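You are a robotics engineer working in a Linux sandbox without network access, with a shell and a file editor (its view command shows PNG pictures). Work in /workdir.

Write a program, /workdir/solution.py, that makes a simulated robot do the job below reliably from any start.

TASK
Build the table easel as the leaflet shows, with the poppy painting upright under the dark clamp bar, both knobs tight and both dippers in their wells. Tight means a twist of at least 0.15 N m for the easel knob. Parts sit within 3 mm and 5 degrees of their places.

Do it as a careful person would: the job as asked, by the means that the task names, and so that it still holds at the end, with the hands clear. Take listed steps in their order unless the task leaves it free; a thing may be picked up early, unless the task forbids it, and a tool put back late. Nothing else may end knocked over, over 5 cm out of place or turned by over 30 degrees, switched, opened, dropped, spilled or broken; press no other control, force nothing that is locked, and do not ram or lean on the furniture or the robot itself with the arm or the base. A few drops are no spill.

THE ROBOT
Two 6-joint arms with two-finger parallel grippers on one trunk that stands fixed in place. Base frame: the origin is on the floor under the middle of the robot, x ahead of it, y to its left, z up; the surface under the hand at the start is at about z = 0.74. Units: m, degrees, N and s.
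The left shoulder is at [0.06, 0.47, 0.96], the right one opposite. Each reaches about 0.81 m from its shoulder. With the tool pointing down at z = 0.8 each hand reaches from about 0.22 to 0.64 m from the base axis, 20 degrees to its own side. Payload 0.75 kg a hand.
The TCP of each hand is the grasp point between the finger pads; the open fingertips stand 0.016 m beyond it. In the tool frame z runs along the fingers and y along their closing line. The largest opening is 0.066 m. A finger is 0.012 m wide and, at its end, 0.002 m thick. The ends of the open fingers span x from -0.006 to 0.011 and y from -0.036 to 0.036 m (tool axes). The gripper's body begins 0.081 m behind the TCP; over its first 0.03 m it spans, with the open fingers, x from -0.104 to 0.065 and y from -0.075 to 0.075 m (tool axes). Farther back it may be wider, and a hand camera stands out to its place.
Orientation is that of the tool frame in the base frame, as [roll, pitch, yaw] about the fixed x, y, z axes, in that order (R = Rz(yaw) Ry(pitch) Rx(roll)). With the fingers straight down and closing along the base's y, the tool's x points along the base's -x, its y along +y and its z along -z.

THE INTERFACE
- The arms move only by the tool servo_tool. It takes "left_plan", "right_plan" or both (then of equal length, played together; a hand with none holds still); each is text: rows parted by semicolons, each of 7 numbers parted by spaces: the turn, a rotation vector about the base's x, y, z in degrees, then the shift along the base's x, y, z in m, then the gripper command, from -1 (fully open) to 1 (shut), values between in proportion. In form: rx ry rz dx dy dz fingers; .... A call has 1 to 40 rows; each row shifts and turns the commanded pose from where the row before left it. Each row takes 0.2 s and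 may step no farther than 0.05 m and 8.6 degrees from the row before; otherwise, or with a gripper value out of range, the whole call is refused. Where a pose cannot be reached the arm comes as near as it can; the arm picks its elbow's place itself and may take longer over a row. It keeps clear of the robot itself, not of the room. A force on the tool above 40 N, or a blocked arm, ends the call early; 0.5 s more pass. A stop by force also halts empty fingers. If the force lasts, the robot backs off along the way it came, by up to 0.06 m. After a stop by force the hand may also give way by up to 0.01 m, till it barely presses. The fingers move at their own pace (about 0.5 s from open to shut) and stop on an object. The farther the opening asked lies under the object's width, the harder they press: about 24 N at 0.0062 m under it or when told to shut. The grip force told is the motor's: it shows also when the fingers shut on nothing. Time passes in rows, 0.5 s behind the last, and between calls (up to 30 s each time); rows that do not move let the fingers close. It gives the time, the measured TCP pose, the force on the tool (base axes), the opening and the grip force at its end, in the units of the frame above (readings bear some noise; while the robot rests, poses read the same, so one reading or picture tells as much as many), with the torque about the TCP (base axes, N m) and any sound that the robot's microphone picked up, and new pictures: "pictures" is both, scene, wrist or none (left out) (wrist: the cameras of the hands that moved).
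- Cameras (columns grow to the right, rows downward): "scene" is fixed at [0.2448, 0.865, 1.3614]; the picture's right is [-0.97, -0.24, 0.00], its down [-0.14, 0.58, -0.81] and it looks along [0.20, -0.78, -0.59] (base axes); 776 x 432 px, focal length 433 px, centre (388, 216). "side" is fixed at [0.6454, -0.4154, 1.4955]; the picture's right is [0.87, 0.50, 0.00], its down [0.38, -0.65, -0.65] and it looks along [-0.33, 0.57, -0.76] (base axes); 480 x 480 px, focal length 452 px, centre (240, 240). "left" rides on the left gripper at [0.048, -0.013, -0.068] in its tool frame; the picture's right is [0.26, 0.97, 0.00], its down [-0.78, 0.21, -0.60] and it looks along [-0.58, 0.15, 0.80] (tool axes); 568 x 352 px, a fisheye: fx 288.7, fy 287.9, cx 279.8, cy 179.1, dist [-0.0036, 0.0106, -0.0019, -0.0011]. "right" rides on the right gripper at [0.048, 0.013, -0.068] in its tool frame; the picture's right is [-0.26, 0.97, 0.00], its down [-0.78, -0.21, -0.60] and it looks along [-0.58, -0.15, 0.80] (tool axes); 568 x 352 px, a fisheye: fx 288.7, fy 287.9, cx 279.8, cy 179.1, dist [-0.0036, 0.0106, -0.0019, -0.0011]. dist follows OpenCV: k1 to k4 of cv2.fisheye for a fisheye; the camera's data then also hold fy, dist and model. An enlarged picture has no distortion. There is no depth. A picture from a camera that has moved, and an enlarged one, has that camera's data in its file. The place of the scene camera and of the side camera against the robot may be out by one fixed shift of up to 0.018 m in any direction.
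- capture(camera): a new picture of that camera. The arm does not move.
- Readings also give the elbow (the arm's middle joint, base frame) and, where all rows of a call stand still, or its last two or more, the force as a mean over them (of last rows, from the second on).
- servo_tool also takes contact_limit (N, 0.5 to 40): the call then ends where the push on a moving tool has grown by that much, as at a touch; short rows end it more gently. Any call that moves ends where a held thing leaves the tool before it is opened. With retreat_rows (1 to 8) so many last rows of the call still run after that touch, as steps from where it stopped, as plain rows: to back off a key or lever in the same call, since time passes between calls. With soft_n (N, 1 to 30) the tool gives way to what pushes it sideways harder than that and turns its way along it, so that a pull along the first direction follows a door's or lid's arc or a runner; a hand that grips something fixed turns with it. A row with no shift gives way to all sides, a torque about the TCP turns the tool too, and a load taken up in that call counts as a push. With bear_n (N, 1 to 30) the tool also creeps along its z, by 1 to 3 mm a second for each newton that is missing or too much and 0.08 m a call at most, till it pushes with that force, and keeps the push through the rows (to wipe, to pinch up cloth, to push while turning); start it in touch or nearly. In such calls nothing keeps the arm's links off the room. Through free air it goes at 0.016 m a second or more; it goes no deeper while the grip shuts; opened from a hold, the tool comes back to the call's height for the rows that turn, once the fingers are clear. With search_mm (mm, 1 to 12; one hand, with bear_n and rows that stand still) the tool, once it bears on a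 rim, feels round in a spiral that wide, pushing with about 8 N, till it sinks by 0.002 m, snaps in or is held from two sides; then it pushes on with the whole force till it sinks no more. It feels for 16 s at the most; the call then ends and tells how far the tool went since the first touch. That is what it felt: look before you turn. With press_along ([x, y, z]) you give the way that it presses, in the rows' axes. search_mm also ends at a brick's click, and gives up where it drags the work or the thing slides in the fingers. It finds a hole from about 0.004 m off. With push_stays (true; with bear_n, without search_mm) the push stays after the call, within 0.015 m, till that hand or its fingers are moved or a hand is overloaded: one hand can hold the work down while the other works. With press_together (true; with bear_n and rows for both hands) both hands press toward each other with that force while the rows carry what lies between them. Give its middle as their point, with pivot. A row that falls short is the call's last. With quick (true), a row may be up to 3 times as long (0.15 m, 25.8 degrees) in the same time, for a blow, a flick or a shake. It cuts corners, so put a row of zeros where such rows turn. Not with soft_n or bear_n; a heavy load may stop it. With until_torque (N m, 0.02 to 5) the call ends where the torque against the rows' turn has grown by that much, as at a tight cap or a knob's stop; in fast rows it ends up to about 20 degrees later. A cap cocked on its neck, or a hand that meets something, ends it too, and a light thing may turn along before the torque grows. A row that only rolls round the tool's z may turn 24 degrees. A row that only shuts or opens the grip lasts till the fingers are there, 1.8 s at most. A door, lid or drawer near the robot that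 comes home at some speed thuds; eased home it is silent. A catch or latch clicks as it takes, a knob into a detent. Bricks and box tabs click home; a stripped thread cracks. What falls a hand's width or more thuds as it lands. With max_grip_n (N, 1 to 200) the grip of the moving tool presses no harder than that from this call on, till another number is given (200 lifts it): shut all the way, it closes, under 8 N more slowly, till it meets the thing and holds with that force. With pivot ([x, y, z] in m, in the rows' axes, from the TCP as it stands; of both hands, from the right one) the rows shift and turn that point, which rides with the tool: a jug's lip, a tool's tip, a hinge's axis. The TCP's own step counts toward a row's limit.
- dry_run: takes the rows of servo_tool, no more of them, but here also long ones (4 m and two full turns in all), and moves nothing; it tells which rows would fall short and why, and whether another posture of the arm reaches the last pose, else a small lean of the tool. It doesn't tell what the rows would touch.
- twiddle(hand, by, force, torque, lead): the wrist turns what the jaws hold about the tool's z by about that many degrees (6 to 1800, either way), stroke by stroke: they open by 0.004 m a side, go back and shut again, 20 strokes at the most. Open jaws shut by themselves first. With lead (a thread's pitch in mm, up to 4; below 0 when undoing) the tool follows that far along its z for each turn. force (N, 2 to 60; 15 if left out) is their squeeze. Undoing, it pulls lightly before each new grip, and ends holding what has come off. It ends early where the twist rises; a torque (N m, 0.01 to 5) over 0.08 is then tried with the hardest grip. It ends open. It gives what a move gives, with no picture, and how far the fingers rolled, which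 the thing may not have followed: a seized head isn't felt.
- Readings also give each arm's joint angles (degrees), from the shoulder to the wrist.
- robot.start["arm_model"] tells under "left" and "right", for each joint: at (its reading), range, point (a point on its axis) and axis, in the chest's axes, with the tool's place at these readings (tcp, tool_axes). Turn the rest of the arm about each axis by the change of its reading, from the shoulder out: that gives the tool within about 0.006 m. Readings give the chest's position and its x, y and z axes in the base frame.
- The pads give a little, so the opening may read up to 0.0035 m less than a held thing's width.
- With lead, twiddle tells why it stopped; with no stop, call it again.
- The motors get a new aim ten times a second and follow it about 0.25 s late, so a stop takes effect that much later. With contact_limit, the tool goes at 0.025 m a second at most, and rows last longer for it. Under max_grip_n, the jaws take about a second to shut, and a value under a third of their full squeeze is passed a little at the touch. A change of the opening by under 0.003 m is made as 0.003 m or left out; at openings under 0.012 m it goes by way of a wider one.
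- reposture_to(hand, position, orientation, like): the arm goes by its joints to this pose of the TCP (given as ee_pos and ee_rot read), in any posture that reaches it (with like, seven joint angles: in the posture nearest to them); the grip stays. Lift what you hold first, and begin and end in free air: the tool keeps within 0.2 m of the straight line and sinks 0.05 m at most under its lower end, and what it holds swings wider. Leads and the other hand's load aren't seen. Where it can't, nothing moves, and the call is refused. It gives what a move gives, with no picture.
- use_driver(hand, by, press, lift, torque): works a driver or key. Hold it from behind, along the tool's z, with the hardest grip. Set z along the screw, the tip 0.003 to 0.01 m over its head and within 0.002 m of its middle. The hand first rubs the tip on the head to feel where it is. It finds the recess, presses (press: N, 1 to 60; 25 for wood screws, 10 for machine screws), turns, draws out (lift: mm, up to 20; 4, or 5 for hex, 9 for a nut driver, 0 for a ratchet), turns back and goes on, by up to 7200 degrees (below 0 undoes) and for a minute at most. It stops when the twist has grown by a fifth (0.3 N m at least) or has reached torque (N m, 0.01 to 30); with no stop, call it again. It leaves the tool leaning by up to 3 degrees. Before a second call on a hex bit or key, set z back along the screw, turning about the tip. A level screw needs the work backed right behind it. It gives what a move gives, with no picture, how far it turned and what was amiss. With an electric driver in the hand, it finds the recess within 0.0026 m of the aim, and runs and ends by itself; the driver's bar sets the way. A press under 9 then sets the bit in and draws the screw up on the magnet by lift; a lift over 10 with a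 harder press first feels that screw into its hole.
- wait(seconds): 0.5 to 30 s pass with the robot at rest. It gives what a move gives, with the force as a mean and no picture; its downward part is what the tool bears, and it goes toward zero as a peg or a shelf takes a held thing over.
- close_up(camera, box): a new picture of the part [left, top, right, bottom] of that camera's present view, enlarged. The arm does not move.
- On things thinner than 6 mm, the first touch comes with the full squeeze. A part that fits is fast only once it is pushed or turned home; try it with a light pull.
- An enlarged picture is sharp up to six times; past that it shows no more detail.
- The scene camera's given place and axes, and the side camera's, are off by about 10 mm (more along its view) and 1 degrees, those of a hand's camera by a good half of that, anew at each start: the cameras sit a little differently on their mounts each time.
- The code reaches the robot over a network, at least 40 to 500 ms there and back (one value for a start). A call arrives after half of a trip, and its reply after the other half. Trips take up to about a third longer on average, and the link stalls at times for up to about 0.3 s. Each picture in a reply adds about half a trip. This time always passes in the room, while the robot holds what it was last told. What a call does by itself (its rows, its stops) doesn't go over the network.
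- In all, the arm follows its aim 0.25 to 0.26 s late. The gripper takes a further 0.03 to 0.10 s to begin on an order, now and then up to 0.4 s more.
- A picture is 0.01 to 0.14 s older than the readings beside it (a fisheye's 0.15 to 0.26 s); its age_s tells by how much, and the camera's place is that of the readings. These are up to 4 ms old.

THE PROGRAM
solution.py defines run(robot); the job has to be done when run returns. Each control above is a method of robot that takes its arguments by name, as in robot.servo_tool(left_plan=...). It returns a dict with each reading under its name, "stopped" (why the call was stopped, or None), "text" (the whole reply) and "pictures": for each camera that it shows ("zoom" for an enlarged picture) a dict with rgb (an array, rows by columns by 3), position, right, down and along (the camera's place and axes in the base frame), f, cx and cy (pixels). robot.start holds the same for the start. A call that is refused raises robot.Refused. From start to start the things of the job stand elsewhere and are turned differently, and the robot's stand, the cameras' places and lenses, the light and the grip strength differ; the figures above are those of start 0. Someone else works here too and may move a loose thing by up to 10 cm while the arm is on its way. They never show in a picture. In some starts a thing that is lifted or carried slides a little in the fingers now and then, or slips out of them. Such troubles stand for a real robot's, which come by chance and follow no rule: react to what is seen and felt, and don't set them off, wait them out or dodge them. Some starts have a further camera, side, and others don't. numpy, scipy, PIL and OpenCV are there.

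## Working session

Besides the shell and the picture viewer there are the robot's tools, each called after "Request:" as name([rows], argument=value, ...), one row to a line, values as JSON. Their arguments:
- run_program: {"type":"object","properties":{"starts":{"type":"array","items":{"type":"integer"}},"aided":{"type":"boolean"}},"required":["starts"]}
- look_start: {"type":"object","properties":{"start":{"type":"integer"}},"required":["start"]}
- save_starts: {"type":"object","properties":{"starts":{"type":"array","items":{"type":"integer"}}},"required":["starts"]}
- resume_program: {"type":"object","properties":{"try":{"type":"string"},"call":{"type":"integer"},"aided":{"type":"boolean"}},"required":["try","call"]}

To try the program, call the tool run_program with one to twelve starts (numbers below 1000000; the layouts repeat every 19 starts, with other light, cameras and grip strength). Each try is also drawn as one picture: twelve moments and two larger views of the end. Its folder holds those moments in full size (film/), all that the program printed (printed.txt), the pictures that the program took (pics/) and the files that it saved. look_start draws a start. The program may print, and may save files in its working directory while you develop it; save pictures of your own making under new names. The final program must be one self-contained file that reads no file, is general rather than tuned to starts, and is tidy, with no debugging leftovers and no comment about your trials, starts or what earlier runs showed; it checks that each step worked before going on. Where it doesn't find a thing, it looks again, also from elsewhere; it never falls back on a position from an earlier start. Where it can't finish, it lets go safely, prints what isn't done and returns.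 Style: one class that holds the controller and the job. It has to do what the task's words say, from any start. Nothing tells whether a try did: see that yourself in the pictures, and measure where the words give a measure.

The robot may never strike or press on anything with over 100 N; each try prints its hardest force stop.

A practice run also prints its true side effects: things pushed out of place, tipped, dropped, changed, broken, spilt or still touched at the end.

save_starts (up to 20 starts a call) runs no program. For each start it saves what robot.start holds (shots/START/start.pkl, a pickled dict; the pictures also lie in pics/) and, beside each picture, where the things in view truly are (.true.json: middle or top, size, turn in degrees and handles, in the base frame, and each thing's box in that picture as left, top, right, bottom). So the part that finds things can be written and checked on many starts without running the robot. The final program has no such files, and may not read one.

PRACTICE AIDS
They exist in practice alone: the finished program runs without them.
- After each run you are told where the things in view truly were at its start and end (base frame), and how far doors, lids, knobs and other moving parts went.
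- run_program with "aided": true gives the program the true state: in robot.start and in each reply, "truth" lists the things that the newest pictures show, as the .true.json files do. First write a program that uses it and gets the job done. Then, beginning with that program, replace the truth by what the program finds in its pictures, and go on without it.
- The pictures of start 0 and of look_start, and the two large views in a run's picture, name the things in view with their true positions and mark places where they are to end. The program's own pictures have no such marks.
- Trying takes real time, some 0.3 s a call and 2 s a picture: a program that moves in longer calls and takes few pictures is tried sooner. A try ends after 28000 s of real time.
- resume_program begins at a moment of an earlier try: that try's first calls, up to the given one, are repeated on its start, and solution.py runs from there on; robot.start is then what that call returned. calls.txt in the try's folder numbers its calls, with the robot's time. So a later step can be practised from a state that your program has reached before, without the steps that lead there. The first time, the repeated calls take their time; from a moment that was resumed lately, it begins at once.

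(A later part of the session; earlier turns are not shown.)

```bash
cd /workdir; cat src/57_finding.py src/60_motion.py
```

```text
    # ------------------------------------------------------------ finding

    def retain(self, view, views):
        """Adds a view to those that are searched. A hand's view gets a frame that stays when the arm moves on."""
        if view.camera in HANDS:
            view.frame = f'view {len(views)}'
            self.add(view.frame, view.camera + ' camera', np.eye(4), np.zeros((6, 6)))
            self.attach(view.frame, 'table', np.zeros((6, 6)))
        view.distances, view.level = edge_distances(view.tones), np.percentile(view.tones[::3, ::3, 0], 90)
        view.arms = covered(view.picture, self.place(view.frame), self.all_solids(but=[*self.things(), *self.lost]))
        views.append(view)

    def set_aside(self, views, name):
        """Marks in the views what the arms and the other things account for."""
        others = [self.solids(other)[other in BOARDS:] for other in self.things() if name not in self.lineage(other)]
        for view in views:
            view.eye = self.place(view.frame)
            view.taken = view.arms | covered(view.picture, view.eye, [solid for solids in others for solid in solids])

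    @staticmethod
    def score(views, kind, poses, tolerance=1.2, count=150):
        """How well the thing, at each of these poses, explains the views."""
        sums, middles = np.zeros((6 if tolerance else 2, len(poses))), apply(poses, MODELS[kind].middle[None])[:, 0]
        for view in views:
            chosen = np.flatnonzero(in_frame(view.picture, apply(inverse(view.eye), middles), -30))
            if len(chosen):
                sums[:, chosen] += agreement(view, kind, poses[chosen], tolerance, count)
        return merged(sums)

    def dropper(self, kind):
        """A function that lowers or raises poses of a thing till it lies on the table, a board or a rack."""
        heights = np.full((FIELD[1] - FIELD[0]) // CELL, self.place('table')[2, 3] + 2 * (kind not in SEATS), np.float32)
        for board in BOARDS if kind in SEATS else ():
            for solid in self.solids(board)[:1 if kind == 'painting' else None] if board in self.frames else ():
                cv2.fillConvexPoly(heights, np.int32((solid[4:, 1::-1] - FIELD[0, ::-1]) / CELL), solid[4:, 2].mean())
        feet = MODELS[kind].samples[:, :3]
        feet = feet[np.any([rest[2, :3] @ feet.T < (rest[2, :3] @ feet.T).min() + 8 for rest in LOOKS[kind].rests], 0)]

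        def drop(poses):
            points = apply(np.float32(poses), np.float32(feet))
            cells = np.clip((points[..., :2] - FIELD[0]) / CELL, 0, np.subtract(heights.shape, 1)).astype(int)
            return shift(z=(heights[cells[..., 0], cells[..., 1]] - points[..., 2]).max(1) + 1.7 * (kind == 'knob') * poses[:, 2, 2]) @ poses
        return drop

    def climb(self, views, kind, poses, stages, drop=None):
        """Improves the poses by random steps, keeping fewer at each stage. With drop they stay as they rest."""
        body = MODELS[kind]
        for keep, step in stages:
            brood = 1000 // keep
            tries = np.repeat(poses[:keep], brood, 0)
            change = self.random.normal(size=(len(tries), 6)) * self.random.uniform(0, 1.6 * step, (len(tries), 1))
            change[:, :3] *= 50 / np.maximum(np.abs(tries[:, :3, :3]) @ body.radii, 25)
            change *= [0, 0, 1, 1, 1, 0] if drop else [1, 1, 1, 1, 1, .6]
            change[::brood] = 0
            middles = apply(tries, body.middle[None])[:, 0]
            tries = shift(*(middles + change[:, 3:]).T) @ turned(change[:, :3]) @ shift(*-middles.T) @ tries
            tries = drop(tries) if drop else tries
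            scores = self.score(views, kind, tries, max(.7 * step, 1.2), 40 if step > 3 else 90).reshape(-1, brood)
            poses = tries.reshape(-1, brood, 4, 4)[np.arange(len(scores)), scores.argmax(1)][np.argsort(-scores.max(1))]
        return poses

    def guesses(self, kind, count=40000):
        """Random poses in which a thing may stand; the painting stands only in its holder."""
        rests = LOOKS[kind].rests[self.random.integers(len(LOOKS[kind].rests), size=count)] @ shift(*-MODELS[kind].middle)
        x, y, yaw = self.random.uniform([*FIELD[0], 0], [*FIELD[1], 360], (count, 3)).T
        if kind == 'painting':
            return (self.place('right board') @ shift(y / 10, HOLDER_Y) @ turn(Z, yaw // 180 * 180) @ rests)[:600]
        if kind in BOARDS:
            y, yaw = np.abs(y) * BOARDS[kind], yaw / 6 - 120
        return shift(x, y) @ turn(Z, yaw) @ rests

    def seek(self, views, name, kind):
        """The pose of a thing that explains the views best, its score and whether it lies askew."""
        self.set_aside(views, name)
        drop, middle = self.dropper(kind), MODELS[kind].middle
        poses = drop(self.guesses(kind))
        for keep, tolerance, count in ((3000, 0, 12), (100, 8, 40)):
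            poses = poses[np.argsort(-self.score(views, kind, poses, tolerance, count))[:keep]]
        poses = self.climb(views, kind, poses, [(100, 9), (40, 5), (16, 3)], drop)[:6]
        if kind not in BOARDS:
            middles = apply(poses, middle[None])[:, 0].T
            poses = np.r_[poses, shift(*middles) @ turn(Z, 180) @ shift(*-middles) @ poses]
        poses = self.climb(views, kind, poses, [(12, 2.5), (12, 1.5), (4, 1)], drop)
        askew = self.climb(views, kind, poses, [(4, 4), (4, 3), (4, 2), (2, 1)])[0] if kind in SEATS else poses[0]
        resting, free = self.score(views, kind, np.array([poses[0], askew]))
        tilt, rise = np.linalg.norm(askew[2, :3] - poses[0, 2, :3]) / DEG, (apply(askew, middle) - apply(poses[0], middle))[2]
        if free > resting + .05 and (tilt > 6 * 25 / MODELS[kind].radii[:2].clip(25, 60).max() or abs(rise) > 4):
            return Record(T=askew, score=free, askew=True)
        return Record(T=poses[0], score=resting, askew=False)

    def enter(self, name, kind, found):
        """Takes a thing that was found into the belief. It shares the error of the things that were seen with it."""
        A = adjoint(pose(found.T[:3, :3].T, MODELS[kind].middle))
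        doubt = spread([3, 3, 2], [3, 3, 2.5]) if found.askew else spread([.3, .3, 2], [3, 3, .4])
        anchor = next((other for other in ('base', *BOARDS) if other != name and other in self.things()), 'table')
        self.add(name, anchor, inverse(self.place(anchor)) @ found.T, A @ doubt @ A.T, kind)
        self.attach(name, 'table', spread([0, 0, 2], [30, 30, 0]) * (anchor == 'table'))
        self.lost.discard(name)

    def relocate(self, views, name):
        """Seeks a thing afresh and takes over what is found, unless its old place does as well. Tells whether it moved."""
        kind = name.rstrip(' 12')
        found = self.seek(views, name, kind)
        if name in self.things():
            kept = self.climb(views, kind, self.place(name)[None], [(1, 1.2)])
            if found.score < max(self.score(views, kind, kept)[0] + .03, .35):
                return False
        self.enter(name, kind, found)
        if max([0] + [self.align(view, name) or 0 for view in views]) < FITS and found.score < .45 and name in SOUGHT[2:]:
            self.lost.add(name)
        return True

    def register(self, view, names):
        """Finds out how the camera stands to the things as a whole, then aligns each. Gives those that fit."""
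        frame, before = view.frame, self.remember()
        view.eye, view.taken = self.place(frame), view.arms
        counts = {name: len(self.outline_in(view, name).uv) for name in names}
        names = sorted((name for name in names if counts[name] > 11), key=lambda name: -counts[name])
        if not names:
            return []
        anchor, root = self.place(names[0]), np.linalg.cholesky(self.doubt(names[0], frame) + VIEW_NOISE)
        size, tries = np.linalg.norm(root[3:]), np.zeros((1, 6))
        if size > 5:
            for share in np.geomspace(1.2, .1, 6):
                tries = np.repeat(tries, 600 // len(tries), 0)
                tries += share * self.random.normal(size=tries.shape) * self.random.random((len(tries), 1)) ** .5
                errors = tries @ root.T
                moves = anchor @ shift(*errors[:, 3:].T) @ turned(errors[:, :3]) @ inverse(anchor)
                sums = sum(agreement(view, self.frames[name].kind, moves @ self.place(name), max(share * size / 3, 1.5), 40)
                           for name in names[:7])
                tries = tries[np.argsort(-merged(sums) * (1 - (tries ** 2).sum(1) / 300))[:20]]
            self.measure(names[0], frame, root @ tries[0], spread(.7, 2.5))
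        fitting = [name for name in names if (self.align(view, name) or 0) >= FITS]
        if 2 * sum(counts[name] for name in fitting) < sum(counts[name] for name in names):
            self.restore(before)
            return []
        return fitting

    # ------------------------------------------------------------ planning moves

    def postures(self, hand, tools):
        """The joint angles for tool poses in the world, and the margin (about millimetres) left to the arm's limits."""
        flanges = inverse(self.place(hand + ' shoulder')) @ tools @ self.relative(hand + ' flange', hand)
        q, slack = solve_arm(hand, flanges)
        return q, np.minimum(slack - 8, 3 * joint_room(q - self.arms[hand].offsets))

    def tool_at(self, hand, q):
        return self.place(hand + ' shoulder') @ links(hand, q)[3] @ self.relative(hand, hand + ' flange')

    def own_frames(self, hand):
        return [name for name in self.frames if hand in self.lineage(name)]

    def hand_solids(self, hand, opening=None):
        """The gripper in the tool's frame: with the given opening and empty, or as it is and with its load."""
        arm = self.arms[hand]
        half = (arm.opening if opening is None else opening) / 2
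        parts = [(np.eye(4), hand + ' palm'), (shift(y=half), 'finger+'), (shift(y=-half), 'finger-')]
        if arm.load and opening is None:
            parts.append((self.frames[arm.load].T, self.frames[arm.load].kind))
        return np.concatenate([carried(T, MODELS[kind].solids) for T, kind in parts])

    def obstacles(self, but):
        return np.concatenate([self.all_solids(but), self.keep_out])

    def room(self, hand, q, avoid=None):
        """The clearance of the arm and its load in each posture."""
        moving = np.concatenate([carried(self.tool_at(hand, q), self.hand_solids(hand)), self.arm_solids(hand, q)[:, 1:]], 1)
        fixed = self.obstacles(self.own_frames(hand))
        return clearance(moving, fixed if avoid is None else np.concatenate([fixed, avoid]))

    def swept(self, hand, tools):
        """The room that the arm and its load take in these tool poses."""
        parts = carried(tools, self.hand_solids(hand)), self.arm_solids(hand, self.postures(hand, tools)[0])
        return np.concatenate(parts, 1).reshape(-1, 8, 3)

    def between(self, hand, start, goal, spacing):
        """Postures from one to the other, so close that no point of the hand moves much more than the spacing."""
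        corners = apply(self.tool_at(hand, np.linspace(start, goal, 8)), 130 * np.r_[np.eye(3), -np.eye(3)])
        length = np.linalg.norm(np.diff(corners, axis=0), axis=2).sum(0).max()
        return np.linspace(start, goal, int(max(length / spacing, np.abs(goal - start).max() * 2 / spacing)) + 2)

    def route(self, hand, goal, margin, widening, direct):
        """Waypoints to the goal that hold a load as level as at the ends and keep a margin to everything.
        At the ends it may be less, but it has to widen from there."""
        ends = np.array([self.joints(hand), goal])
        end_room, end_tools = self.room(hand, ends), self.tool_at(hand, ends)
        load = self.arms[hand].load
        up = self.frames[load].T[:3, 2] if load else np.zeros(3)
        lowest = np.cos(np.arccos(np.clip(end_tools[:, 2, :3] @ up, -1, 1)).max() + 25 * DEG)

        def allowed(q):
            tools = self.tool_at(hand, q)
            away = np.linalg.norm(tools[:, None, :3, 3] - end_tools[:, :3, 3], axis=2)
            need = np.minimum(margin, (end_room - 2 + widening * away).min(1))
            return (self.room(hand, q) >= need) & (tools[:, 2, :3] @ up >= lowest)

        def passable(start, end):
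            q = self.between(hand, start, end, 14)
            return allowed(q[::4]).all() and allowed(q).all()

        if end_room[1] < -1:
            return None
        if direct and passable(*ends):
            return list(ends)
        share = np.clip(self.random.uniform(-.3, 1.3, (400, 1)), 0, 1)
        stray = self.random.normal([0, -.6, -.2, 0, 0, 0], 1, (400, 6)) * self.random.uniform(.3, 1.5, (400, 1))
        vias = ends[0] + share * (ends[1] - ends[0]) + stray * [14, 18, 14, 25, 18, 25]
        vias = vias[(joint_room(vias - self.arms[hand].offsets) > 0) & (vias[:, 2] > 36)]
        vias = vias[np.argsort(np.linalg.norm((vias[:, None] - ends) * [2, 2, 2, 1, 1, .7], axis=2).sum(1))]
        exits, slack = self.postures(hand, np.concatenate([
            shift(z=rise) @ end_tools @ shift(z=-back) for rise, back in ((0, 50), (50, 0), (40, 40), (0, 110), (110, 0), (90, 90))]))
        vias, trees = np.r_[exits[slack > 0], vias], ([[ends[0]]], [[ends[1]]])
        for via in vias[allowed(vias)][:90]:
            reached = [next((path + [via] for path in tree[:1] + sorted(tree[1:], key=lambda p: np.abs(p[-1] - via).sum())[:2]
                             if passable(path[-1], via)), None) for tree in trees]
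            if all(reached):
                return reached[0] + reached[1][-2::-1]
            for tree, path in zip(trees, reached):
                tree += [path] if path else []
        return None

    # ------------------------------------------------------------ moving

    def send(self, hand, aims, touching=False, **options):
        """Plays joint aims as rows. In free air, whatever lag friction does not explain is taken as the aim's own
        error and so made good by the next move. Tells whether all rows ran."""
        arm, complete = self.arms[hand], True
        for start in range(0, len(aims), 40):
            tools = links(hand, np.array([arm.aim, *aims[start:start + 40]]))[3]
            rows = [np.r_[step_between(a, b) / [1, 1, 1, 1000, 1000, 1000], 1 - 2 * arm.asked / FULL_OPENING]
                    for a, b in zip(tools, tools[1:])]
            plan = '; '.join(' '.join(f'{value:.6f}' for value in row) for row in rows)
            reply = self.note(self.robot.servo_tool(**{hand + '_plan': plan}, **options))
            arm.aim = aims[start:start + 40][-1]
            complete = not reply['stopped'] and 'as far as the arm can' not in reply['text']
            if not complete:
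                arm.aim = arm.read + np.mean(dead_band(hand, arm.read), 0)
            self.check_hold(hand)
            if not complete:
                break
        if not touching:
            arm.aim = arm.read + np.clip(arm.aim - arm.read, *dead_band(hand, arm.read))
        return complete

    def follow(self, hand, path, touching=False, **options):
        """Goes through the postures, one a row, with the aim of each joint ahead by its friction."""
        arm, aims = self.arms[hand], []
        path = np.asarray(path) - arm.offsets
        lead = np.clip(arm.aim - arm.read, *dead_band(hand, arm.read))
        ahead = path[np.minimum(np.arange(len(path) - 1) + 3, len(path) - 1)]
        for here, there, change in zip(path, path[1:], ahead - path[:-1]):
            low, high = dead_band(hand, here)
            before, lead = lead, np.where(change > .05, high, np.where(change < -.05, low, lead))
            if not aims and np.abs(lead - before).max() > .4:
                aims.append(here + lead)
            aims.append(there + lead)
        while True:
            chain = np.array([arm.aim, *aims])
            tools = links(hand, chain)[3]
            steps = np.array([step_between(a, b) for a, b in zip(tools, tools[1:])])
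            long = np.flatnonzero((np.linalg.norm(steps[:, :3], axis=1) > 8.4) | (np.linalg.norm(steps[:, 3:], axis=1) > 48))
            if not len(long):
                return self.send(hand, aims, touching, **options)
            aims = list(np.insert(aims, long, (chain[long] + chain[long + 1]) / 2, 0))

    def travel(self, hand, goal):
        """Goes to a posture by a clear route, easing in and out of each leg. If stopped, it goes back and round."""
        for direct in (True, False):
            routes = (self.route(hand, goal, *care, direct) for care in ((25 if direct else 45, .35), (20, .12), (10, .05)))
            waypoints = next(filter(None, routes), None)
            if waypoints is None:
                return False
            path = [waypoints[0]]
            for start, end in zip(waypoints, waypoints[1:]):
                fine, k = self.between(hand, start, end, 2), 0
                while k < len(fine) - 1:
                    k = min(k + int(min(14 if self.arms[hand].load else 18, 3 + min(k, len(fine) - k) / 2)), len(fine) - 1)
                    path.append(fine[k])
            if self.follow(hand, path + [goal]):
                return True
            reached = np.argmin(np.abs(np.array(path) - self.joints(hand)).max(1))
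            self.follow(hand, [self.joints(hand), *path[:max(reached, 1)][:-6:-1]])
        return False

    def move_to(self, hand, tool):
        require(self.travel(hand, self.postures(hand, tool)[0]), f'the {hand} arm found no clear way')

    def glide(self, hand, goal, pace=8., touching=False, **options):
        """Moves the tool along a straight line, by so many millimetres a row."""
        start = self.place(hand)
        step = step_between(start, goal)
        rows = int(max(np.linalg.norm(step[3:]), 3 * np.linalg.norm(step[:3])) / pace) + 1
        path, margin = self.postures(hand, np.array([blend(start, goal, share) for share in np.linspace(0, 1, rows + 1)]))
        if margin[1:].min() < min(margin[0], -5) - 1 or np.abs(np.diff(path, axis=0)).max() > 45:
            return False
        return self.follow(hand, path, touching, **options)

    def settle(self, hand, name, goal, tolerance, tries=9):
        """Brings the tool, or a thing that it holds, to within a tolerance for each turn and shift of the goal."""
        for _ in range(tries):
            if np.all(np.abs(untwist(inverse(goal) @ self.place(name))) <= tolerance):
                return True
            if not self.glide(hand, goal @ self.relative(hand, name), 5):
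                break
        return np.all(np.abs(untwist(inverse(goal) @ self.place(name))) <= 2 * np.asarray(tolerance))

    def set_fingers(self, hand, opening, force=200):
        arm = self.arms[hand]
        arm.asked = min(opening, FULL_OPENING)
        self.send(hand, [arm.aim] * 2, touching=True, max_grip_n=force)

    def park(self, hand, posture=PARKED):
        return np.abs(self.joints(hand) - posture).max() < 5 or self.travel(hand, posture)
```

```bash
cd /workdir; cat src/65_planning.py src/67_survey.py
```

```text
    # ------------------------------------------------------------ planning grips

    def scenery(self, but=()):
        """Everything but the arms, their loads and the named things."""
        return self.obstacles([*but, *(name for hand in HANDS for name in self.own_frames(hand))])

    def reach_for(self, hand, tools):
        """How easily the arm makes each run of tool poses (first axis): at most 1, and 0 if it can't."""
        q, margin = self.postures(hand, tools)
        return np.sqrt(np.clip(np.minimum(margin.min(0), 70 - np.abs(np.diff(q, axis=0)).max((0, -1))) / 40, 0, 1))

    def room_for(self, hand, tools, openings, fixed, wanted=True):
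        """How freely the open gripper passes through each run of tool poses: at most 1, and 0 if it can't."""
        room, openings = np.zeros(tools.shape[1:-2]), np.minimum(openings, FULL_OPENING)
        for opening in np.unique(openings):
            chosen = np.broadcast_to(wanted & (openings == opening), room.shape).copy()
            room[chosen] = 1
            for run in tools:
                if chosen.any():
                    gaps = clearance(carried(run[chosen], self.hand_solids(hand, opening)), fixed, 7.)
                    room[chosen] = np.clip((gaps - 1.5) / 5.5, 0, room[chosen])
                    chosen &= room > 0
        return room

    @staticmethod
    def runs(tools, *lifts):
        """The poses that the tool passes as it comes to each of these, and as it moves on by each lift."""
        return np.array([tools @ shift(z=-BACK_OFF), tools @ shift(z=-BACK_OFF / 2), tools, *(shift(*lift) @ tools for lift in lifts)])

    def seat_runs(self, kind, seat, grips):
        part = PARTS[kind]
        return self.runs(seat @ part.twins[:, None] @ grips, *np.outer([.25, .6, 1], (part.entry + HOVER) * seat[:3, 2]))

    @staticmethod
    def merit(reach, room):
        return np.where((reach > 0) & (room > 0), reach + room / 2, -np.inf)

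    def rate(self, hand, tools, openings, fixed):
        """The merit of each run of tool poses: at most 1.5, and minus infinity if it can't be made."""
        reach = self.reach_for(hand, tools)
        room = self.room_for(hand, tools, openings, fixed, reach > 0)
        if room.any():
            forearms = self.arm_solids(hand, self.postures(hand, tools[::2, room > 0])[0])[:, :, -1].swapaxes(0, 1)
            room[room > 0] *= ramp(clearance(forearms, fixed), 10, 30)
        return self.merit(reach, room)

    def rate_taking(self, hand, name, gone=(), place=None):
        """The merit of each skew, twin and grip for taking a thing up. Ways that were tried before count less."""
        kind, place = self.frames[name].kind, self.place(name) if place is None else place
        part, fixed = PARTS[kind], np.r_[self.scenery([name, *gone]), carried(place, MODELS[kind].solids)]
        tools = place @ part.twins[:, None] @ part.poses
        worn = sum(.6 * np.exp(-np.linalg.norm(tails(tools) - tail, axis=-1) / 50) for tail in self.tried[name, hand])
        return np.array([self.rate(hand, self.runs(tools @ skewed(skew), LIFT * Z), part.widths + GAP + abs(skew) / 3, fixed)
                         - abs(skew) / 40 - worn for skew in part.skews])

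    def strokes(self, hand, name, seat, grips):
        """How far the hand can turn a knob on its stud clockwise, starting from each twin with each grip."""
        part = PARTS['knob']
        tools = seat @ part.twins[:, None] @ grips
        q = self.postures(hand, tools)[0]
        usable = self.rate(hand, np.array([tools, shift(*THREAD_RISE * seat[:3, 2]) @ tools]), part.widths[0] + GAP, self.scenery([name])) > .9
        linked = usable & np.roll(usable, 1, 0) & (np.abs(q - np.roll(q, 1, 0)).max(-1) < 45)
        return AROUND[1] * np.cumprod([np.roll(linked, k, 0) for k in range(14)], 0).sum(0)

    def plan_strokes(self, name, seat):
        """The hand, the grip and the angles with which a knob is best screwed down."""
        part, plans = PARTS['knob'], []
        for hand in HANDS:
            strokes = self.strokes(hand, name, seat, part.poses)
            middles = (AROUND[:, None] - strokes // 2) // AROUND[1] % len(AROUND)
            entries = self.rate(hand, self.runs(seat @ part.twins[:, None] @ part.poses), part.widths + GAP, self.scenery([name]))
            merit = np.take_along_axis(entries, middles, 0) / 3 - 2 * part.costs - 150 / np.maximum(strokes, 1)
            twin, grip = np.unravel_index(np.argmax(merit), merit.shape)
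            plans.append(Record(hand=hand, grip=part.twins[twin] @ part.poses[grip], stroke=strokes[twin, grip], merit=merit[twin, grip],
                                middle=-((AROUND[twin] - AROUND[middles[twin, grip]]) % 360)))
        best = max(plans, key=lambda plan: plan.merit)
        return best if best.merit > -9 else None

    def rate_seating(self, hand, name, seat, grips, widths):
        """The merit of each twin and grip for bringing a thing down into a seat, given in the world."""
        kind = self.frames[name].kind
        merit = self.rate(hand, self.seat_runs(kind, seat, grips), widths + GAP, self.scenery([name]))
        if kind == 'knob':
            strokes = self.strokes(hand, name, seat, grips)
            return np.where(strokes >= FIRST_STROKE, merit - 40 / np.maximum(strokes, 1), -np.inf)
        return merit

    def rate_grips(self, hand, name, seat):
        part = PARTS[self.frames[name].kind]
        return self.rate_seating(hand, name, seat, part.poses, part.widths).max(0) - part.costs

    def rate_sites(self, sites):
        """The merit of building the rest with the base at each of these poses."""
        built = np.r_[MODELS['base'].solids, FLOOR]
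        total, gone = np.zeros(len(sites)), []
        for kind, seats in SEATS.items():
            part, names, merits = PARTS[kind], self.named(kind, ['table']), []
            takes = [{hand: self.rate_taking(hand, name, gone).max((0, 1)) for hand in HANDS} for name in names]
            bodies = carried(seats, MODELS[kind].solids)
            for k, seat in enumerate(seats):
                tools, puts = self.seat_runs(kind, seat, part.poses), {}
                for hand in HANDS:
                    room = self.room_for(hand, tools, part.widths + GAP, np.concatenate([built, *np.delete(bodies, k, 0)]))
                    reach = np.zeros((len(sites),) + room.shape)
                    reach[:, room > 0] = [self.reach_for(hand, site @ tools[[0, 2, -1]][:, room > 0]) for site in sites]
                    puts[hand] = np.sort(self.merit(reach, room), 1)[:, -6 if kind == 'knob' else -1] - part.costs
                merits.append([np.max([np.maximum(np.minimum(puts[hand], take[hand] + .3), puts[hand] - HANDOVER_COST * (
                    1 if len(part.twins) < 6 and take[OTHER[hand]].max() > -np.inf else 2.5)).max(1) for hand in HANDS], 0) for take in takes])
            merits = np.maximum(merits, -10)
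            total += np.maximum(np.trace(merits), np.trace(merits[::-1]))
            built, gone = np.concatenate([built, *bodies]), gone + names
        return total

    def plan_handover(self, giver, name, grip, width, wanted):
        """Where the giver should hold out a thing and how the other hand should take it, best first.
        Wanted is the merit of each grip for what the taker has to do next."""
        taker, part, body = OTHER[giver], PARTS[self.frames[name].kind], MODELS[self.frames[name].kind].solids
        tools = self.runs(part.twins[:, None] @ part.poses)
        giving = np.concatenate([body, *carried(self.runs(grip), self.hand_solids(giver, min(width + GAP, FULL_OPENING)))])
        room = self.room_for(taker, tools, part.widths + GAP, giving, wanted > -np.inf)
        twins, grips = np.nonzero(room > .6)
        count, fixed = 1500, self.scenery([name])
        tilts = self.random.uniform(0, 45, count) * self.random.integers(0, 2, count)
        places = (shift(*self.random.uniform([230, -260, 850], [540, 260, 1150], (count, 3)).T) @ turn(Z, self.random.uniform(0, 360, count))
                  @ turn(X, tilts) @ turn(Z, self.random.uniform(0, 360, count)) @ shift(*-body.mean((0, 1))))
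        usable = np.flatnonzero(self.reach_for(giver, self.runs(places @ grip)) > .6)
        usable = usable[clearance(np.concatenate([carried(places[usable], giving), self.arm_solids(
            giver, self.postures(giver, places[usable] @ grip)[0])[:, 1:]], 1), fixed) > 25]
        if not len(usable) or not len(grips):
            return
        reach = self.reach_for(taker, places[usable, None] @ tools[::2, None, twins, grips])
        merit = np.where(reach > .6, reach / 2 + wanted[grips] - tilts[usable, None] / 90, -np.inf)
        for _ in range(40):
            m, g = np.unravel_index(np.argmax(merit), merit.shape)
            if merit[m, g] == -np.inf:
                return
            place, run = places[usable[m]], places[usable[m]] @ tools[:, twins[g], grips[g]]
            arms = self.arm_solids(taker, self.postures(taker, run)[0])[:, 1:], self.arm_solids(giver, self.postures(giver, place @ grip)[0])
            hands = carried(run, self.hand_solids(taker, FULL_OPENING)), carried(place, giving)
            if min(clearance(hands[0], np.r_[fixed, arms[1]]).min(), clearance(arms[0], np.r_[fixed, arms[1], hands[1]]).min()) > 20:
                yield Record(name=name, hand=taker, skew=0, grip=tools[2, twins[g], grips[g]], width=part.widths[grips[g]],
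                             place=place, merit=merit[m, g])
                merit[:, g] = -np.inf
            merit[m] = -np.inf

    def plan_passing(self, giver, name, grip, width, puts):
        """The next handover on the way to a grip that can seat the thing: to the other hand, or there and back."""
        taker, part = OTHER[giver], PARTS[self.frames[name].kind]
        plan = next(self.plan_handover(giver, name, grip, width, puts[taker]), None)
        if plan is None and puts[giver].max() > -np.inf:
            outward = np.linalg.norm(tails(part.poses) - tails(grip), axis=1) / 150 - part.costs
            for there in islice(self.plan_handover(giver, name, grip, width, outward), 6):
                back = next(self.plan_handover(taker, name, there.grip, there.width, puts[giver]), None)
                if back:
                    there.merit = back.merit - HANDOVER_COST
                    return there
        return plan

    def plan_standing(self, hand, name, grip, width, tilts):
        """Free poses in which the hand can leave a thing, and their merits. Best is a board, far from other parts."""
        body, fixed, count = MODELS[self.frames[name].kind], self.scenery([name]), 400
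        stances = tilts[self.random.integers(len(tilts), size=count)] @ shift(*-body.middle)
        x, y, yaw = self.random.uniform([-1, -1, 0], [1, 1, 360], (count, 3)).T
        stances = shift(z=-carried(stances, body.solids)[..., 2].min((1, 2))) @ turn(Z, yaw) @ stances
        places = np.concatenate([self.place(board) @ shift(100 * x, 135 * y, BOARD_TOP) @ stances for board in BOARDS]
                                + [self.bench() @ shift(150 * x, 135 * y) @ stances])
        places = places[clearance(carried(shift(z=12) @ places, body.solids), fixed) > 9]
        eases = self.rate(hand, self.runs(places @ grip, LIFT * Z), width + GAP, fixed)
        places, eases = places[eases > .3], eases[eases > .3]
        parts = np.concatenate([self.solids(other) for other in self.things() if other != name and other not in BOARDS])
        aside = np.abs(apply(inverse(self.bench()), places[:, :3, 3])[:, 0])
        return places, eases + clearance(carried(places, body.solids), parts, 50.) / 50 + ramp(aside, 140, 200) - 2

    def plan_relay(self, giver, name, grip, width, puts):
        """Where to stand a thing so that it can be taken anew with a grip that can seat it."""
        kind = self.frames[name].kind
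        part, rests, relays = PARTS[kind], LOOKS[kind].rests[:None if kind == 'knob' else 1], []
        places, eases = self.plan_standing(giver, name, grip, width, np.concatenate(rests[:, None] @ part.twins))
        if kind == 'painting' or not len(places):
            return None
        eases += places[:, 2, :3] @ rests[0, 2, :3] - 1
        places, eases = places[np.argsort(-eases)[:80]], -np.sort(-eases)[:80]
        tools = self.runs(places[:, None, None] @ part.twins[::len(part.twins) // 12 + 1, None] @ part.poses)[::2]
        hopes = eases + np.max([(self.merit(self.reach_for(hand, tools), 1) + puts[hand]).max((1, 2)) for hand in HANDS], 0)
        for k in np.argsort(-hopes)[:6]:
            again = max((self.rate_taking(hand, name, place=places[k]) + puts[hand]).max() for hand in HANDS)
            relays.append(Record(place=places[k], merit=again + eases[k] - 2))
        best = max(relays, key=lambda relay: relay.merit)
        return best if best.merit > -np.inf else None

    def ways_to_take(self, names, puts):
        """The best way to take one of the things straight to its goal, and some easy ways that are unlike each other."""
        part, ways, unlike = PARTS[self.frames[names[0]].kind], [], []
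        for name, hand in product(names, HANDS):
            takes = self.rate_taking(hand, name) + self.random.uniform(0, .1, len(part.costs))
            for g in np.flatnonzero(takes.max((0, 1)) > -np.inf):
                skew, twin = np.unravel_index(np.argmax(takes[..., g]), takes.shape[:2])
                ways.append(Record(name=name, hand=hand, skew=part.skews[skew], grip=part.twins[twin] @ part.poses[g], width=part.widths[g],
                                   ease=takes[skew, twin, g] - part.costs[g] / 2, merit=takes[skew, twin, g] + puts[hand][g]))
        best = max(ways, key=lambda way: way.merit, default=None)
        while ways and len(unlike) < 8:
            gaps = [min([200] + [np.linalg.norm(tails(way.grip) - tails(other.grip)) for other in unlike]) for way in ways]
            unlike.append(ways.pop(np.argmax([way.ease + gap / 200 for way, gap in zip(ways, gaps)])))
        return best, unlike

    def plan_detour(self, ways, detour, cost, puts):
        """The best of some ways to take a thing, where its grip has to be changed on the way, or None."""
        plans = [(way, detour(way.hand, way.name, way.grip, way.width, puts)) for way in ways]
        return max((Record(**{**vars(way), 'merit': way.ease + plan.merit - .5 - cost}) for way, plan in plans if plan),
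                   key=lambda way: way.merit, default=None)

    def plan_fetch(self, names, seat):
        """Which of the things to take for a seat, with which hand and how."""
        puts = {hand: self.rate_grips(hand, names[0], seat) for hand in HANDS}
        best, ways = self.ways_to_take(names, puts)
        if best is None or max(merits.max() for merits in puts.values()) == -np.inf:
            return None
        for detour, cost, count in ((self.plan_passing, HANDOVER_COST, 8), (self.plan_relay, RELAY_COST, 4)):
            if best.merit < 3 - 2 * cost:
                best = max(best, self.plan_detour(ways[:count], detour, cost, puts) or best, key=lambda way: way.merit)
        return best if best.merit > -np.inf else None

    # ------------------------------------------------------------ surveying

    def free_hands(self):
        return [hand for hand in HANDS if not self.arms[hand].load]

    def stand_aside(self, hand):
        """Parks an empty hand, wide open, where its arm hides least of the table from the fixed cameras."""
        points = np.transpose(grid(np.arange(280, 700, 40), np.arange(-450, 560, 40), [TABLE_HEIGHT + 20]))
        eyes = [self.place(camera + ' camera') for camera in self.fixed_cameras]
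        mounts = np.concatenate([carried(eye, np.array(bulk(-40, 40, -40, 40, -60, 20).solids)) for eye in eyes])

        def hiding(q):
            solids = self.swept(hand, self.tool_at(hand, q[None]))
            return (sum(hidden(points, eye[:3, 3], solids).mean() for eye in eyes) + (clearance(solids[None], mounts)[0] < 20)
                    + np.abs(q - PARKED).sum() / 3000)

        postures = [np.r_[swing, fold, PARKED[3:]] for swing, fold in product((5, -25, -55), (PARKED[1:3], [-55, 115]))]
        if any(self.park(hand, q) for q in sorted(postures, key=hiding)[:3]):
            self.set_fingers(hand, FULL_OPENING)

    def find_base(self):
        """Finds the base in one view, of a fixed camera or else of a hand. Gives the middles of the areas round it."""
        middle = np.transpose(grid([380, 480, 580], [-100, 50, 200], [TABLE_HEIGHT]))
        for cameras in (self.fixed_cameras, HANDS[:1], HANDS[1:], HANDS[:1]):
            views = []
            for camera in cameras:
                if camera not in HANDS or self.go_look(camera, [middle], distance=(330, 420), pitch=(135, 178), eagerness=0):
                    self.retain(self.snap(camera), views)
            finds = sorted(((self.seek([view], 'base', 'base'), view) for view in views), key=lambda find: -find[0].score)
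            for found, view in finds:
                self.enter('base', 'base', found)
                if found.score > .48 and self.register(view, ['base']):
                    return self.place('base')[:3, 3] + [[-20, aside, 0] for aside in (270, 0, -270)]
                self.lost.add('base')
        require(False, 'the base was not found')

    def overlook(self):
        """The fixed cameras' views of each area, and the things that show in them but fit in none."""
        views, shown, fitting = [], set(), set()
        area = np.transpose(grid([-200, -70, 70, 200], [-170, 0, 170], [0, 60]))
        for camera, middle in product(self.fixed_cameras, self.areas):
            view = self.snap(camera, middle + area)
            if view and not any(all(view.picture[key] == other.picture[key] for key in ('f', 'cx', 'cy')) for other in views):
                self.retain(view, views)
                fitting.update(self.register(view, self.things()))
                shown.update(name for name in self.things() if len(self.outline_in(view, name).uv) > 20)
        return views, shown - fitting

    def look_over(self, hand, views, names):
        """Adds two views of a hand's side of the table and of the named things there. Gives the things that fit in them."""
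        near = [name for name in names if name in SOUGHT[2:] and (self.place(name)[1, 3] > self.areas[1, 1]) == (hand == 'left')]
        groups = [self.edge_points(hand + ' board'), self.edge_points('base')]
        groups += [np.concatenate([self.edge_points(name) for name in near])] * 2 if near else []
        sighted = set()
        for eagerness in (.5, -.3):
            if self.go_look(hand, groups, avoid=LOW_AIR, distance=(260, 380), pitch=(130, 178), eagerness=eagerness):
                self.retain(self.snap(hand), views)
                fitting = self.register(views[-1], self.things())
                if not fitting and self.register(views[-1], [name for name in self.things() if name not in names]):
                    fitting = [name for name in self.things() if (self.align(views[-1], name) or 0) >= FITS]
                sighted.update(fitting)
                if not fitting:
                    views.pop()
        self.park(hand)
        return sighted

    def search(self, views, names):
        """Seeks things in the views, and adds views of the hands till each is also made out from close by."""
        sighted = set()
        for attempt in range(5):
            sighted -= {name for name in names if self.relocate(views, name)}
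            names = [name for name in names if name not in sighted]
            for hand in self.free_hands() if names and attempt < 4 else ():
                sighted |= self.look_over(hand, views, names)
        self.lost.update(name for name in names if name in SOUGHT[2:])

    def bench(self):
        """The frame on the table between the boards: x along their row, y toward the back."""
        left, right = (self.place(board)[:3, 3] for board in BOARDS)
        return shift(*(left + right) / 2) @ turn(Z, heading(right - left))

    def survey(self):
        """Measures the grippers in their own cameras and finds all things. The arms then keep out of the space
        behind and beside the boards, where the leaflet and other people's things are."""
        self.keep_out = np.r_[FURNITURE, LOW_AIR]
        for hand in HANDS:
            for opening in (FULL_OPENING, 40, 20):
                self.set_fingers(hand, opening)
                fingers = [hand + ' finger+', hand + ' finger-']
                view = self.snap(hand, np.concatenate([self.edge_points(name) for name in fingers]))
                for name in fingers:
                    self.align(view, name)
            self.stand_aside(hand)
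        self.areas = self.find_base()
        self.add('mast', 'base', np.eye(4), MAST_PLAY)
        self.search(self.overlook()[0], SOUGHT)
        behind = carried(self.bench() @ shift(0, 180) @ turn(X, -25), np.array(bulk(-600, 600, 0, 50, 0, 290).solids))
        beside = [carried(self.place(board) @ shift(-275 * side), np.array(bulk(-130, 130, 0, 290, 0, 63).solids))
                  for board, side in BOARDS.items()]
        self.keep_out = np.concatenate([FURNITURE, behind, *beside])

    def review(self):
        """Seeks anew whatever is lost or no longer shows where it was."""
        for hand in self.free_hands():
            self.stand_aside(hand)
        self.nudge_easel()
        views, missing = self.overlook()
        seats = {name: self.frames[name].T for name in self.lost if self.frames[name].parent != 'table'}
        self.search(views, [name for name in ('base', *SOUGHT)
                            if name in self.lost or name in missing and self.frames[name].parent == 'table'])
        for name in self.lost & set(seats):
            self.seat_part(name, seats[name])
```

```bash
cd /workdir; cat src/70_handling.py src/80_fitting.py
```

```text
    # ------------------------------------------------------------ handling

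    def play_in_hand(self, name, turning, shifting):
        """A doubt about the fingertips of the hand that holds a thing, as a doubt of the thing."""
        A = adjoint(inverse(self.frames[name].T))
        return A @ spread(turning, shifting, (3, 0, 8)) @ A.T

    def check_hold(self, hand):
        arm = self.arms[hand]
        if arm.load and arm.opening < max(arm.width - 8, 1):
            name, arm.load = arm.load, None
            self.add(name, 'table', shift(z=-TABLE_HEIGHT), SHOVED)
            self.lost.add(name)
            require(False, f'the {name} slipped out of the fingers')

    def check_load(self, hand, slack=1.):
        """Looks how the load sits in the fingers now."""
        name = self.arms[hand].load
        self.loosen(name, self.play_in_hand(name, np.multiply([.7, 4, .7], slack), np.multiply([4, .2, 4], slack)))
        return self.sight(hand, name, self.play_in_hand(name, [4, 20, 4], [10, 1, 10]))

    def close_on(self, plan):
        """Shuts the fingers. They centre the thing and square it, unless they are much skewed against it;
        along the pads it stays where it was."""
        hand, name, arm, skew = plan.hand, plan.name, self.arms[plan.hand], abs(plan.skew)
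        off = untwist(self.relative(name, hand) @ plan.grip) * [0, 1, 0, 1, 0, 1]
        self.set_fingers(hand, 0)
        if not max(plan.width - 5, 1) < arm.opening < plan.width + 5 + skew / 3:
            self.set_fingers(hand, plan.width + GAP + skew / 3)
            self.back_off(hand)
            self.lost.update([] if self.frames[name].parent in HANDS else [name])
            require(False, f'the fingers missed the {name}')
        arm.load, arm.width = name, plan.width
        left = np.sign(plan.skew) * np.clip(np.arctan2(arm.opening - plan.width + 1, 16) / DEG, 0, skew)
        self.add(name, hand, twist(off) @ inverse(plan.grip @ skewed(left)), np.zeros((6, 6)))
        self.loosen(name, self.play_in_hand(name, [1.5 + min(skew / 4, 3), 2, 1.5 + skew / 8], [1.5, .5, 1.5]))

    def release(self, hand):
        arm = self.arms[hand]
        arm.load = None
        self.set_fingers(hand, arm.width + GAP)

    def back_off(self, hand):
        self.glide(hand, self.place(hand) @ shift(z=-BACK_OFF), 6)

    def approach(self, hand, name, tool, opening):
        """Brings the open fingers round a thing and makes sure on the way that it still is where it was seen."""
        planned, built_in = self.place(name), name in self.things('base')
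        self.tried[name, hand].append(tails(planned @ tool))
        require(self.room(hand, self.joints(hand)[None])[0] > 25 or self.park(hand), f'the {hand} hand could not get clear')
        self.set_fingers(hand, opening)
        self.move_to(hand, planned @ tool @ shift(z=-BACK_OFF))
        for back, tolerance in ((20, [1, 1, 1, 2, 1.5, 4]), (0, [.8, .8, .8, 1.5, 1, 1.5])):
            self.loosen(name, spread([.2, .2, .5], [1, 1, .3]))
            if not self.sight(hand, name, *((SHOVED, 'base') if built_in else (spread([3, 3, 5], [8, 8, 3]),))):
                self.lost.update([] if self.frames[name].parent in HANDS else [name])
                self.glide(hand, planned @ tool @ shift(z=-BACK_OFF))
                require(False, f'the {name} is not where it was seen')
            if back and np.linalg.norm(((self.place(name) - planned) @ tool)[:3, 3]) > 10:
                self.move_to(hand, self.place(name) @ tool @ shift(z=-BACK_OFF))
            goal = self.place(name) @ tool @ shift(z=-back)
            if not self.settle(hand, hand, goal, tolerance, 5) and np.abs(step_between(goal, self.place(hand))).max() > 6:
                self.back_off(hand)
                require(False, f'the fingers could not get round the {name}')

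    def grasp(self, plan):
        self.approach(plan.hand, plan.name, plan.grip @ skewed(plan.skew), plan.width + GAP + abs(plan.skew) / 3)
        self.close_on(plan)

    def pick_up(self, plan):
        self.park(OTHER[plan.hand])
        self.grasp(plan)
        self.glide(plan.hand, shift(z=LIFT) @ self.place(plan.hand), 4)
        self.check_load(plan.hand)

    def hand_over(self, giver, plan):
        self.park(plan.hand)
        self.move_to(giver, plan.place @ self.relative(giver, plan.name))
        self.check_load(giver)
        self.grasp(plan)
        self.release(giver)
        self.back_off(giver)
        self.park(giver)
        self.check_load(plan.hand)

    def set_down(self, hand, place):
        """Stands the load on the table or a board."""
        name = self.arms[hand].load
        self.park(OTHER[hand])
        self.move_to(hand, shift(z=LIFT) @ place @ self.relative(hand, name))
        self.check_load(hand)
        self.settle(hand, name, shift(z=12) @ place, [1, 1, 1, 2, 2, 3])
        self.glide(hand, shift(z=-4) @ place @ self.relative(hand, name), 3, touching=True)
        self.add(name, 'table', inverse(self.place('table')) @ place, spread(.5, 3) if name != 'base' else spread([.1, .1, 2], [3, 3, .2]))
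        self.release(hand)
        self.back_off(hand)
        if not self.sight(hand, name, SHOVED):
            self.lost.add(name)
            require(False, f'the {name} does not stand where it was put')

    def bring(self, kind, seat):
        """Fetches a part, unless a hand has it already, and changes the grip till it can seat the part."""
        for _ in range(5):
            target = self.place('base') @ seat
            if not self.named(kind, HANDS):
                require(self.named(kind, ['table']), f'the {kind} was not found')
                plan = self.plan_fetch(self.named(kind, ['table']), target)
                require(plan, f'no grip can bring the {kind} to its place')
                self.pick_up(plan)
            name = self.named(kind, HANDS)[0]
            hand = self.frames[name].parent
            grip, width = self.relative(hand, name), self.arms[hand].width
            merit = self.rate_seating(hand, name, target, grip[None], np.array([width]))
            if merit.max() > -np.inf:
                self.relabel(name, inverse(PARTS[kind].twins[np.argmax(merit)]))
                return hand, name
            puts = {either: self.rate_grips(either, name, target) for either in HANDS}
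            passing = self.plan_passing(hand, name, grip, width, puts)
            if passing:
                self.hand_over(hand, passing)
            else:
                relay = self.plan_relay(hand, name, grip, width, puts)
                require(relay, f'the grip on the {name} cannot be changed for one that seats it')
                self.set_down(hand, relay.place)
        require(False, f'the {kind} never came into a grip that seats it')

    # ------------------------------------------------------------ fitting a part

    def nudge_easel(self):
        """Allows for what a touch may have done to the easel."""
        self.loosen('base', NUDGED)
        self.loosen('mast', MAST_PLAY / 2)

    def inspect(self, hand, name, spot, doubt, across=None, avoid=None, reach=130):
        """Looks with a free hand at a part and at the easel round a spot. Tells whether both were made out."""
        around = {other: self.edge_points(other, spot, reach) for other in self.things('base') if other != name}
        around = sorted((other for other in around if len(around[other]) > 10), key=lambda other: -len(around[other]))[:3] or ['base']
        groups = [self.edge_points(name, spot, reach), *(self.edge_points(other, spot, reach) for other in around)]
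        if not self.go_look(hand, [np.concatenate(groups[1:]), groups[0]], across=across, avoid=avoid):
            return False
        view = self.snap(hand, np.concatenate(groups))
        return bool(view and self.sight_easel(view, around) and self.follow_up(view, name, doubt))

    def sight_easel(self, view, names):
        """Aligns parts of the easel; if none fits, the easel is sought farther off."""
        names = sorted(names, key=lambda name: -len(self.outline_in(view, name).uv))
        found = self.follow_up(view, names[0], SHOVED, 'base')
        return any([found] + [(self.align(view, name) or 0) >= FITS for name in names[1:]])

    def crosswise(self, hand):
        return unit(self.place(hand + ' camera')[:3, 2] * [1, 1, 0])

    def over_seat(self, name, seat, height):
        return self.place(HOSTS[self.frames[name].kind]) @ seat @ shift(z=height)

    def error_at(self, name, seat):
        """How far a part is from a seat, in the seat's axes."""
        return untwist(inverse(self.over_seat(name, seat, 0)) @ self.place(name))

    def slide(self, hand, name, seat, height, pace=3.):
        """Moves the load along its seat's axis."""
        self.glide(hand, self.over_seat(name, seat, height) @ self.relative(hand, name), pace, touching=True)

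    def line_up(self, hand, name, seat):
        """Brings the load over its seat and measures, from several sides, how the two lie to each other."""
        kind, watcher = self.frames[name].kind, OTHER[hand]
        entry = PARTS[kind].entry
        for _ in range(2):
            hover = self.over_seat(name, seat, entry + HOVER) @ self.relative(hand, name)
            if np.linalg.norm(step_between(self.place(hand), hover)) > 12:
                self.move_to(hand, hover)
            self.check_load(hand)
        tools = self.over_seat(name, seat, np.linspace(entry + HOVER, 0, 4)) @ self.relative(hand, name)
        avoid = self.swept(hand, np.r_[tools, tools[-1:] @ shift(z=-BACK_OFF)])
        spot, seen = self.over_seat(name, seat, entry)[:3, 3], 0
        for look in range(6):
            seen += self.inspect(watcher, name, spot, self.play_in_hand(name, [4, 8, 4], [5, 2, 5]),
                                 self.crosswise(watcher) if look else None, avoid)
            if seen >= 2 and np.diag(self.doubt(name, HOSTS[kind]))[3:5].max() < 1.2 ** 2:
                break
        require(seen, f'the {name} and its place could not be seen together')

    def lower(self, hand, name, seat):
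        """Lowers the load along its seat's axis. If it catches before it is well in, it is raised again."""
        part, rest = PARTS[self.frames[name].kind], self.rest_height(name)
        self.settle(hand, name, self.over_seat(name, seat, part.entry + 8), [1.5, 1.5, 1.5, 2, 2, 4])
        self.check_load(hand, .3)
        require(self.settle(hand, name, self.over_seat(name, seat, part.entry + 6), [.8, .8, .5, .8, .8, 3]),
                f'the {name} could not be lined up')
        heights = [height for height in part.entry - np.r_[3, 10, 19, 28, 38, 60:300:35] if height > rest + 3] + [rest - 1]
        for k, height in enumerate(heights):
            self.slide(hand, name, seat, height)
            if k in (1, 4) or height == heights[-1]:
                self.check_load(hand, .5)
            error = self.error_at(name, seat @ shift(z=height))
            if error[5] > 8 or np.abs(error[:2]).max() > 5:
                break
        if height == heights[-1] or self.error_at(name, seat)[5] < part.engaged:
            self.press_home(hand, name, seat)
        if self.error_at(name, seat)[5] > part.engaged:
            self.slide(hand, name, seat, part.entry + HOVER, 4)
            require(False, f'the {name} caught on its way down')

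    def rest_height(self, name):
        """The height over its seat down to which a part goes without being turned."""
        return THREAD_RISE * max(1 - self.turned.get(name, 0) / THREAD_TURN, 0) if self.frames[name].kind == 'knob' else 0.

    def press_home(self, hand, name, seat):
        rest = self.rest_height(name)
        for press in (3, 6, 9):
            height = self.error_at(name, seat)[5]
            if press < 9 or height > rest + 1.5:
                self.slide(hand, name, seat, max(rest, height - 3) - press, 2)

    def seat_part(self, name, seat, rise=0.):
        """Enters a part as one of the easel, free only in the ways that its seat leaves it."""
        kind = self.frames[name].kind
        self.add(name, 'base' if kind == 'dipper' else 'mast', seat @ shift(z=rise),
                 spread(.25 if kind == 'post' else [.7, .5, .5], [3 if kind == 'painting' else .4, .5, 2]))
        self.lost.discard(name)

    def let_go(self, hand, name, seat):
        """Leaves a part in its seat. It may stay as high as it was, or slide down."""
        self.glide(hand, self.place(hand), touching=True)
        rise = max(self.error_at(name, seat)[5], 0) / 2
        self.seat_part(name, seat, rise)
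        self.loosen(name, spread(0, rise * Z))
        self.release(hand)

    def withdraw(self, hand):
        self.back_off(hand)
        self.nudge_easel()
        self.park(hand)

    def insert(self, hand, name, seat):
        self.turned.pop(name, None)
        self.park(OTHER[hand])
        self.line_up(hand, name, seat)
        self.lower(hand, name, seat)
        (self.start_knob if self.frames[name].kind == 'knob' else self.let_go)(hand, name, seat)
        self.withdraw(hand)

    def check_seated(self, name, seat):
        """Measures a part that was let go, and tells whether it sits in its seat."""
        spot, seen = self.solids(name).mean((0, 1)), 0
        near, far = sorted(HANDS, key=lambda hand: np.linalg.norm(self.place(hand + ' camera')[:3, 3] - spot))
        for look, hand in enumerate((near, near, near, far, far)):
            seen += self.inspect(hand, name, spot, spread([3, 3, 2], [3, 3, 8]), self.crosswise(hand) if look else None, reach=170)
            off = np.abs(untwist(inverse(seat) @ self.frames[name].T)) * [1, 1, len(PARTS[self.frames[name].kind].twins) < 6, 1, 1, 1]
            if seen and np.all(off + np.sqrt(np.diag(self.doubt(name, self.frames[name].parent))) < TOLERANCE - .5):
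                break
        self.lost.update([] if seen else [name])
        require(seen, f'the {name} could not be seen in its place')
        return np.all(off < TOLERANCE - .2)

    def refit(self, name, seat):
        """Takes hold again of a part that doesn't sit right. It is pressed home, or lifted out if it is beside its seat."""
        plan = self.plan_fetch([name], self.place('base') @ seat)
        require(plan, f'the {name} does not sit right and cannot be reached')
        self.park(OTHER[plan.hand])
        beside = np.abs(self.error_at(name, seat)[3:5]).max() > 2.5
        self.grasp(plan)
        if beside and self.frames[name].kind in ('painting', 'dipper'):
            self.slide(plan.hand, name, seat, PARTS[self.frames[name].kind].entry + HOVER)
        else:
            self.press_home(plan.hand, name, seat)
            self.let_go(plan.hand, name, seat)
            self.withdraw(plan.hand)

    # ------------------------------------------------------------ the knobs

    def swing(self, hand, seat, grip, start, end, press=0.):
        """Turns the tool about the stud, from one angle to another."""
        angles = np.linspace(start, end, int(abs(end - start) / 7) + 2)
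        tools = self.place('mast') @ seat @ shift(z=-press) @ turn(Z, angles) @ grip
        return self.follow(hand, self.postures(hand, tools)[0], touching=press > 0)

    def start_knob(self, hand, name, seat):
        """Gives the knob its first turn, pressed onto the stud, and lets it go."""
        grip = self.relative(hand, name)
        stroke = max(self.strokes(hand, name, self.place('mast') @ seat, grip[None])[0, 0], FIRST_STROKE)
        self.swing(hand, seat @ shift(z=THREAD_RISE), grip, 0, -stroke, 3)
        self.turned[name] = stroke
        self.seat_part(name, seat, self.rest_height(name))
        self.release(hand)
        self.swing(hand, self.frames[name].T, grip, -stroke, 0)

    def regrip_knob(self, hand, name, grip, angle):
        """Turns the open fingers back to the start of the stroke and shuts them on the knob."""
        arm = self.arms[hand]
        self.swing(hand, self.frames[name].T, grip, angle, 0)
        self.loosen('base', NUDGED / 4)
        if self.follow_up(self.snap(hand), name, SHOVED / 3, 'base'):
            self.settle(hand, hand, self.place(name) @ grip, [1.5, 1.5, 3, 1.2, 1.2, 1.5], 3)
        self.set_fingers(hand, 0)
        return arm.opening > arm.width - 3

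    def tighten(self, name, seat):
        """Screws a knob down stroke by stroke. Near the end of the thread it goes in small steps and feels the twist."""
        self.seat_part(name, seat, self.rest_height(name))
        plan = self.plan_strokes(name, self.place('mast') @ seat)
        require(plan, f'no hand can turn the {name}')
        hand, angle, free, firm, limit = plan.hand, plan.middle, [.1], [], self.turned[name] + 1.5 * THREAD_TURN
        self.park(OTHER[hand])
        self.arms[hand].width = PARTS['knob'].widths[0]
        self.approach(hand, name, turn(Z, angle) @ plan.grip, self.arms[hand].width + GAP)
        while len(firm) < 2 and self.turned[name] < limit:
            held, angle, felt = self.regrip_knob(hand, name, plan.grip, angle), 0, []
            while held and angle > -plan.stroke and len(firm) < 2 and sum(twist > TIGHT / 2 for twist in felt) < 5:
                step = min(max(THREAD_TURN - 150 - self.turned[name], 8), plan.stroke + angle)
                self.swing(hand, self.frames[name].T, plan.grip, angle, angle - step, 1)
                angle, self.turned[name] = angle - step, self.turned[name] + step
                total = self.place('mast')[:3, :3] @ seat[:3, 2] @ self.reply[hand + '_ft_torque']
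                felt.append(total - np.median(free))
                if step > 8:
                    free.append(total)
                elif felt[-1] > TIGHT:
                    firm.append(felt[-1])
            self.trace(name, felt, free)
            self.seat_part(name, seat, self.rest_height(name))
            self.release(hand)
            if not held:
                break
        self.swing(hand, self.frames[name].T, plan.grip, angle, plan.middle)
        self.withdraw(hand)
        require(len(firm) >= 2, f'the {name} did not get tight')
```

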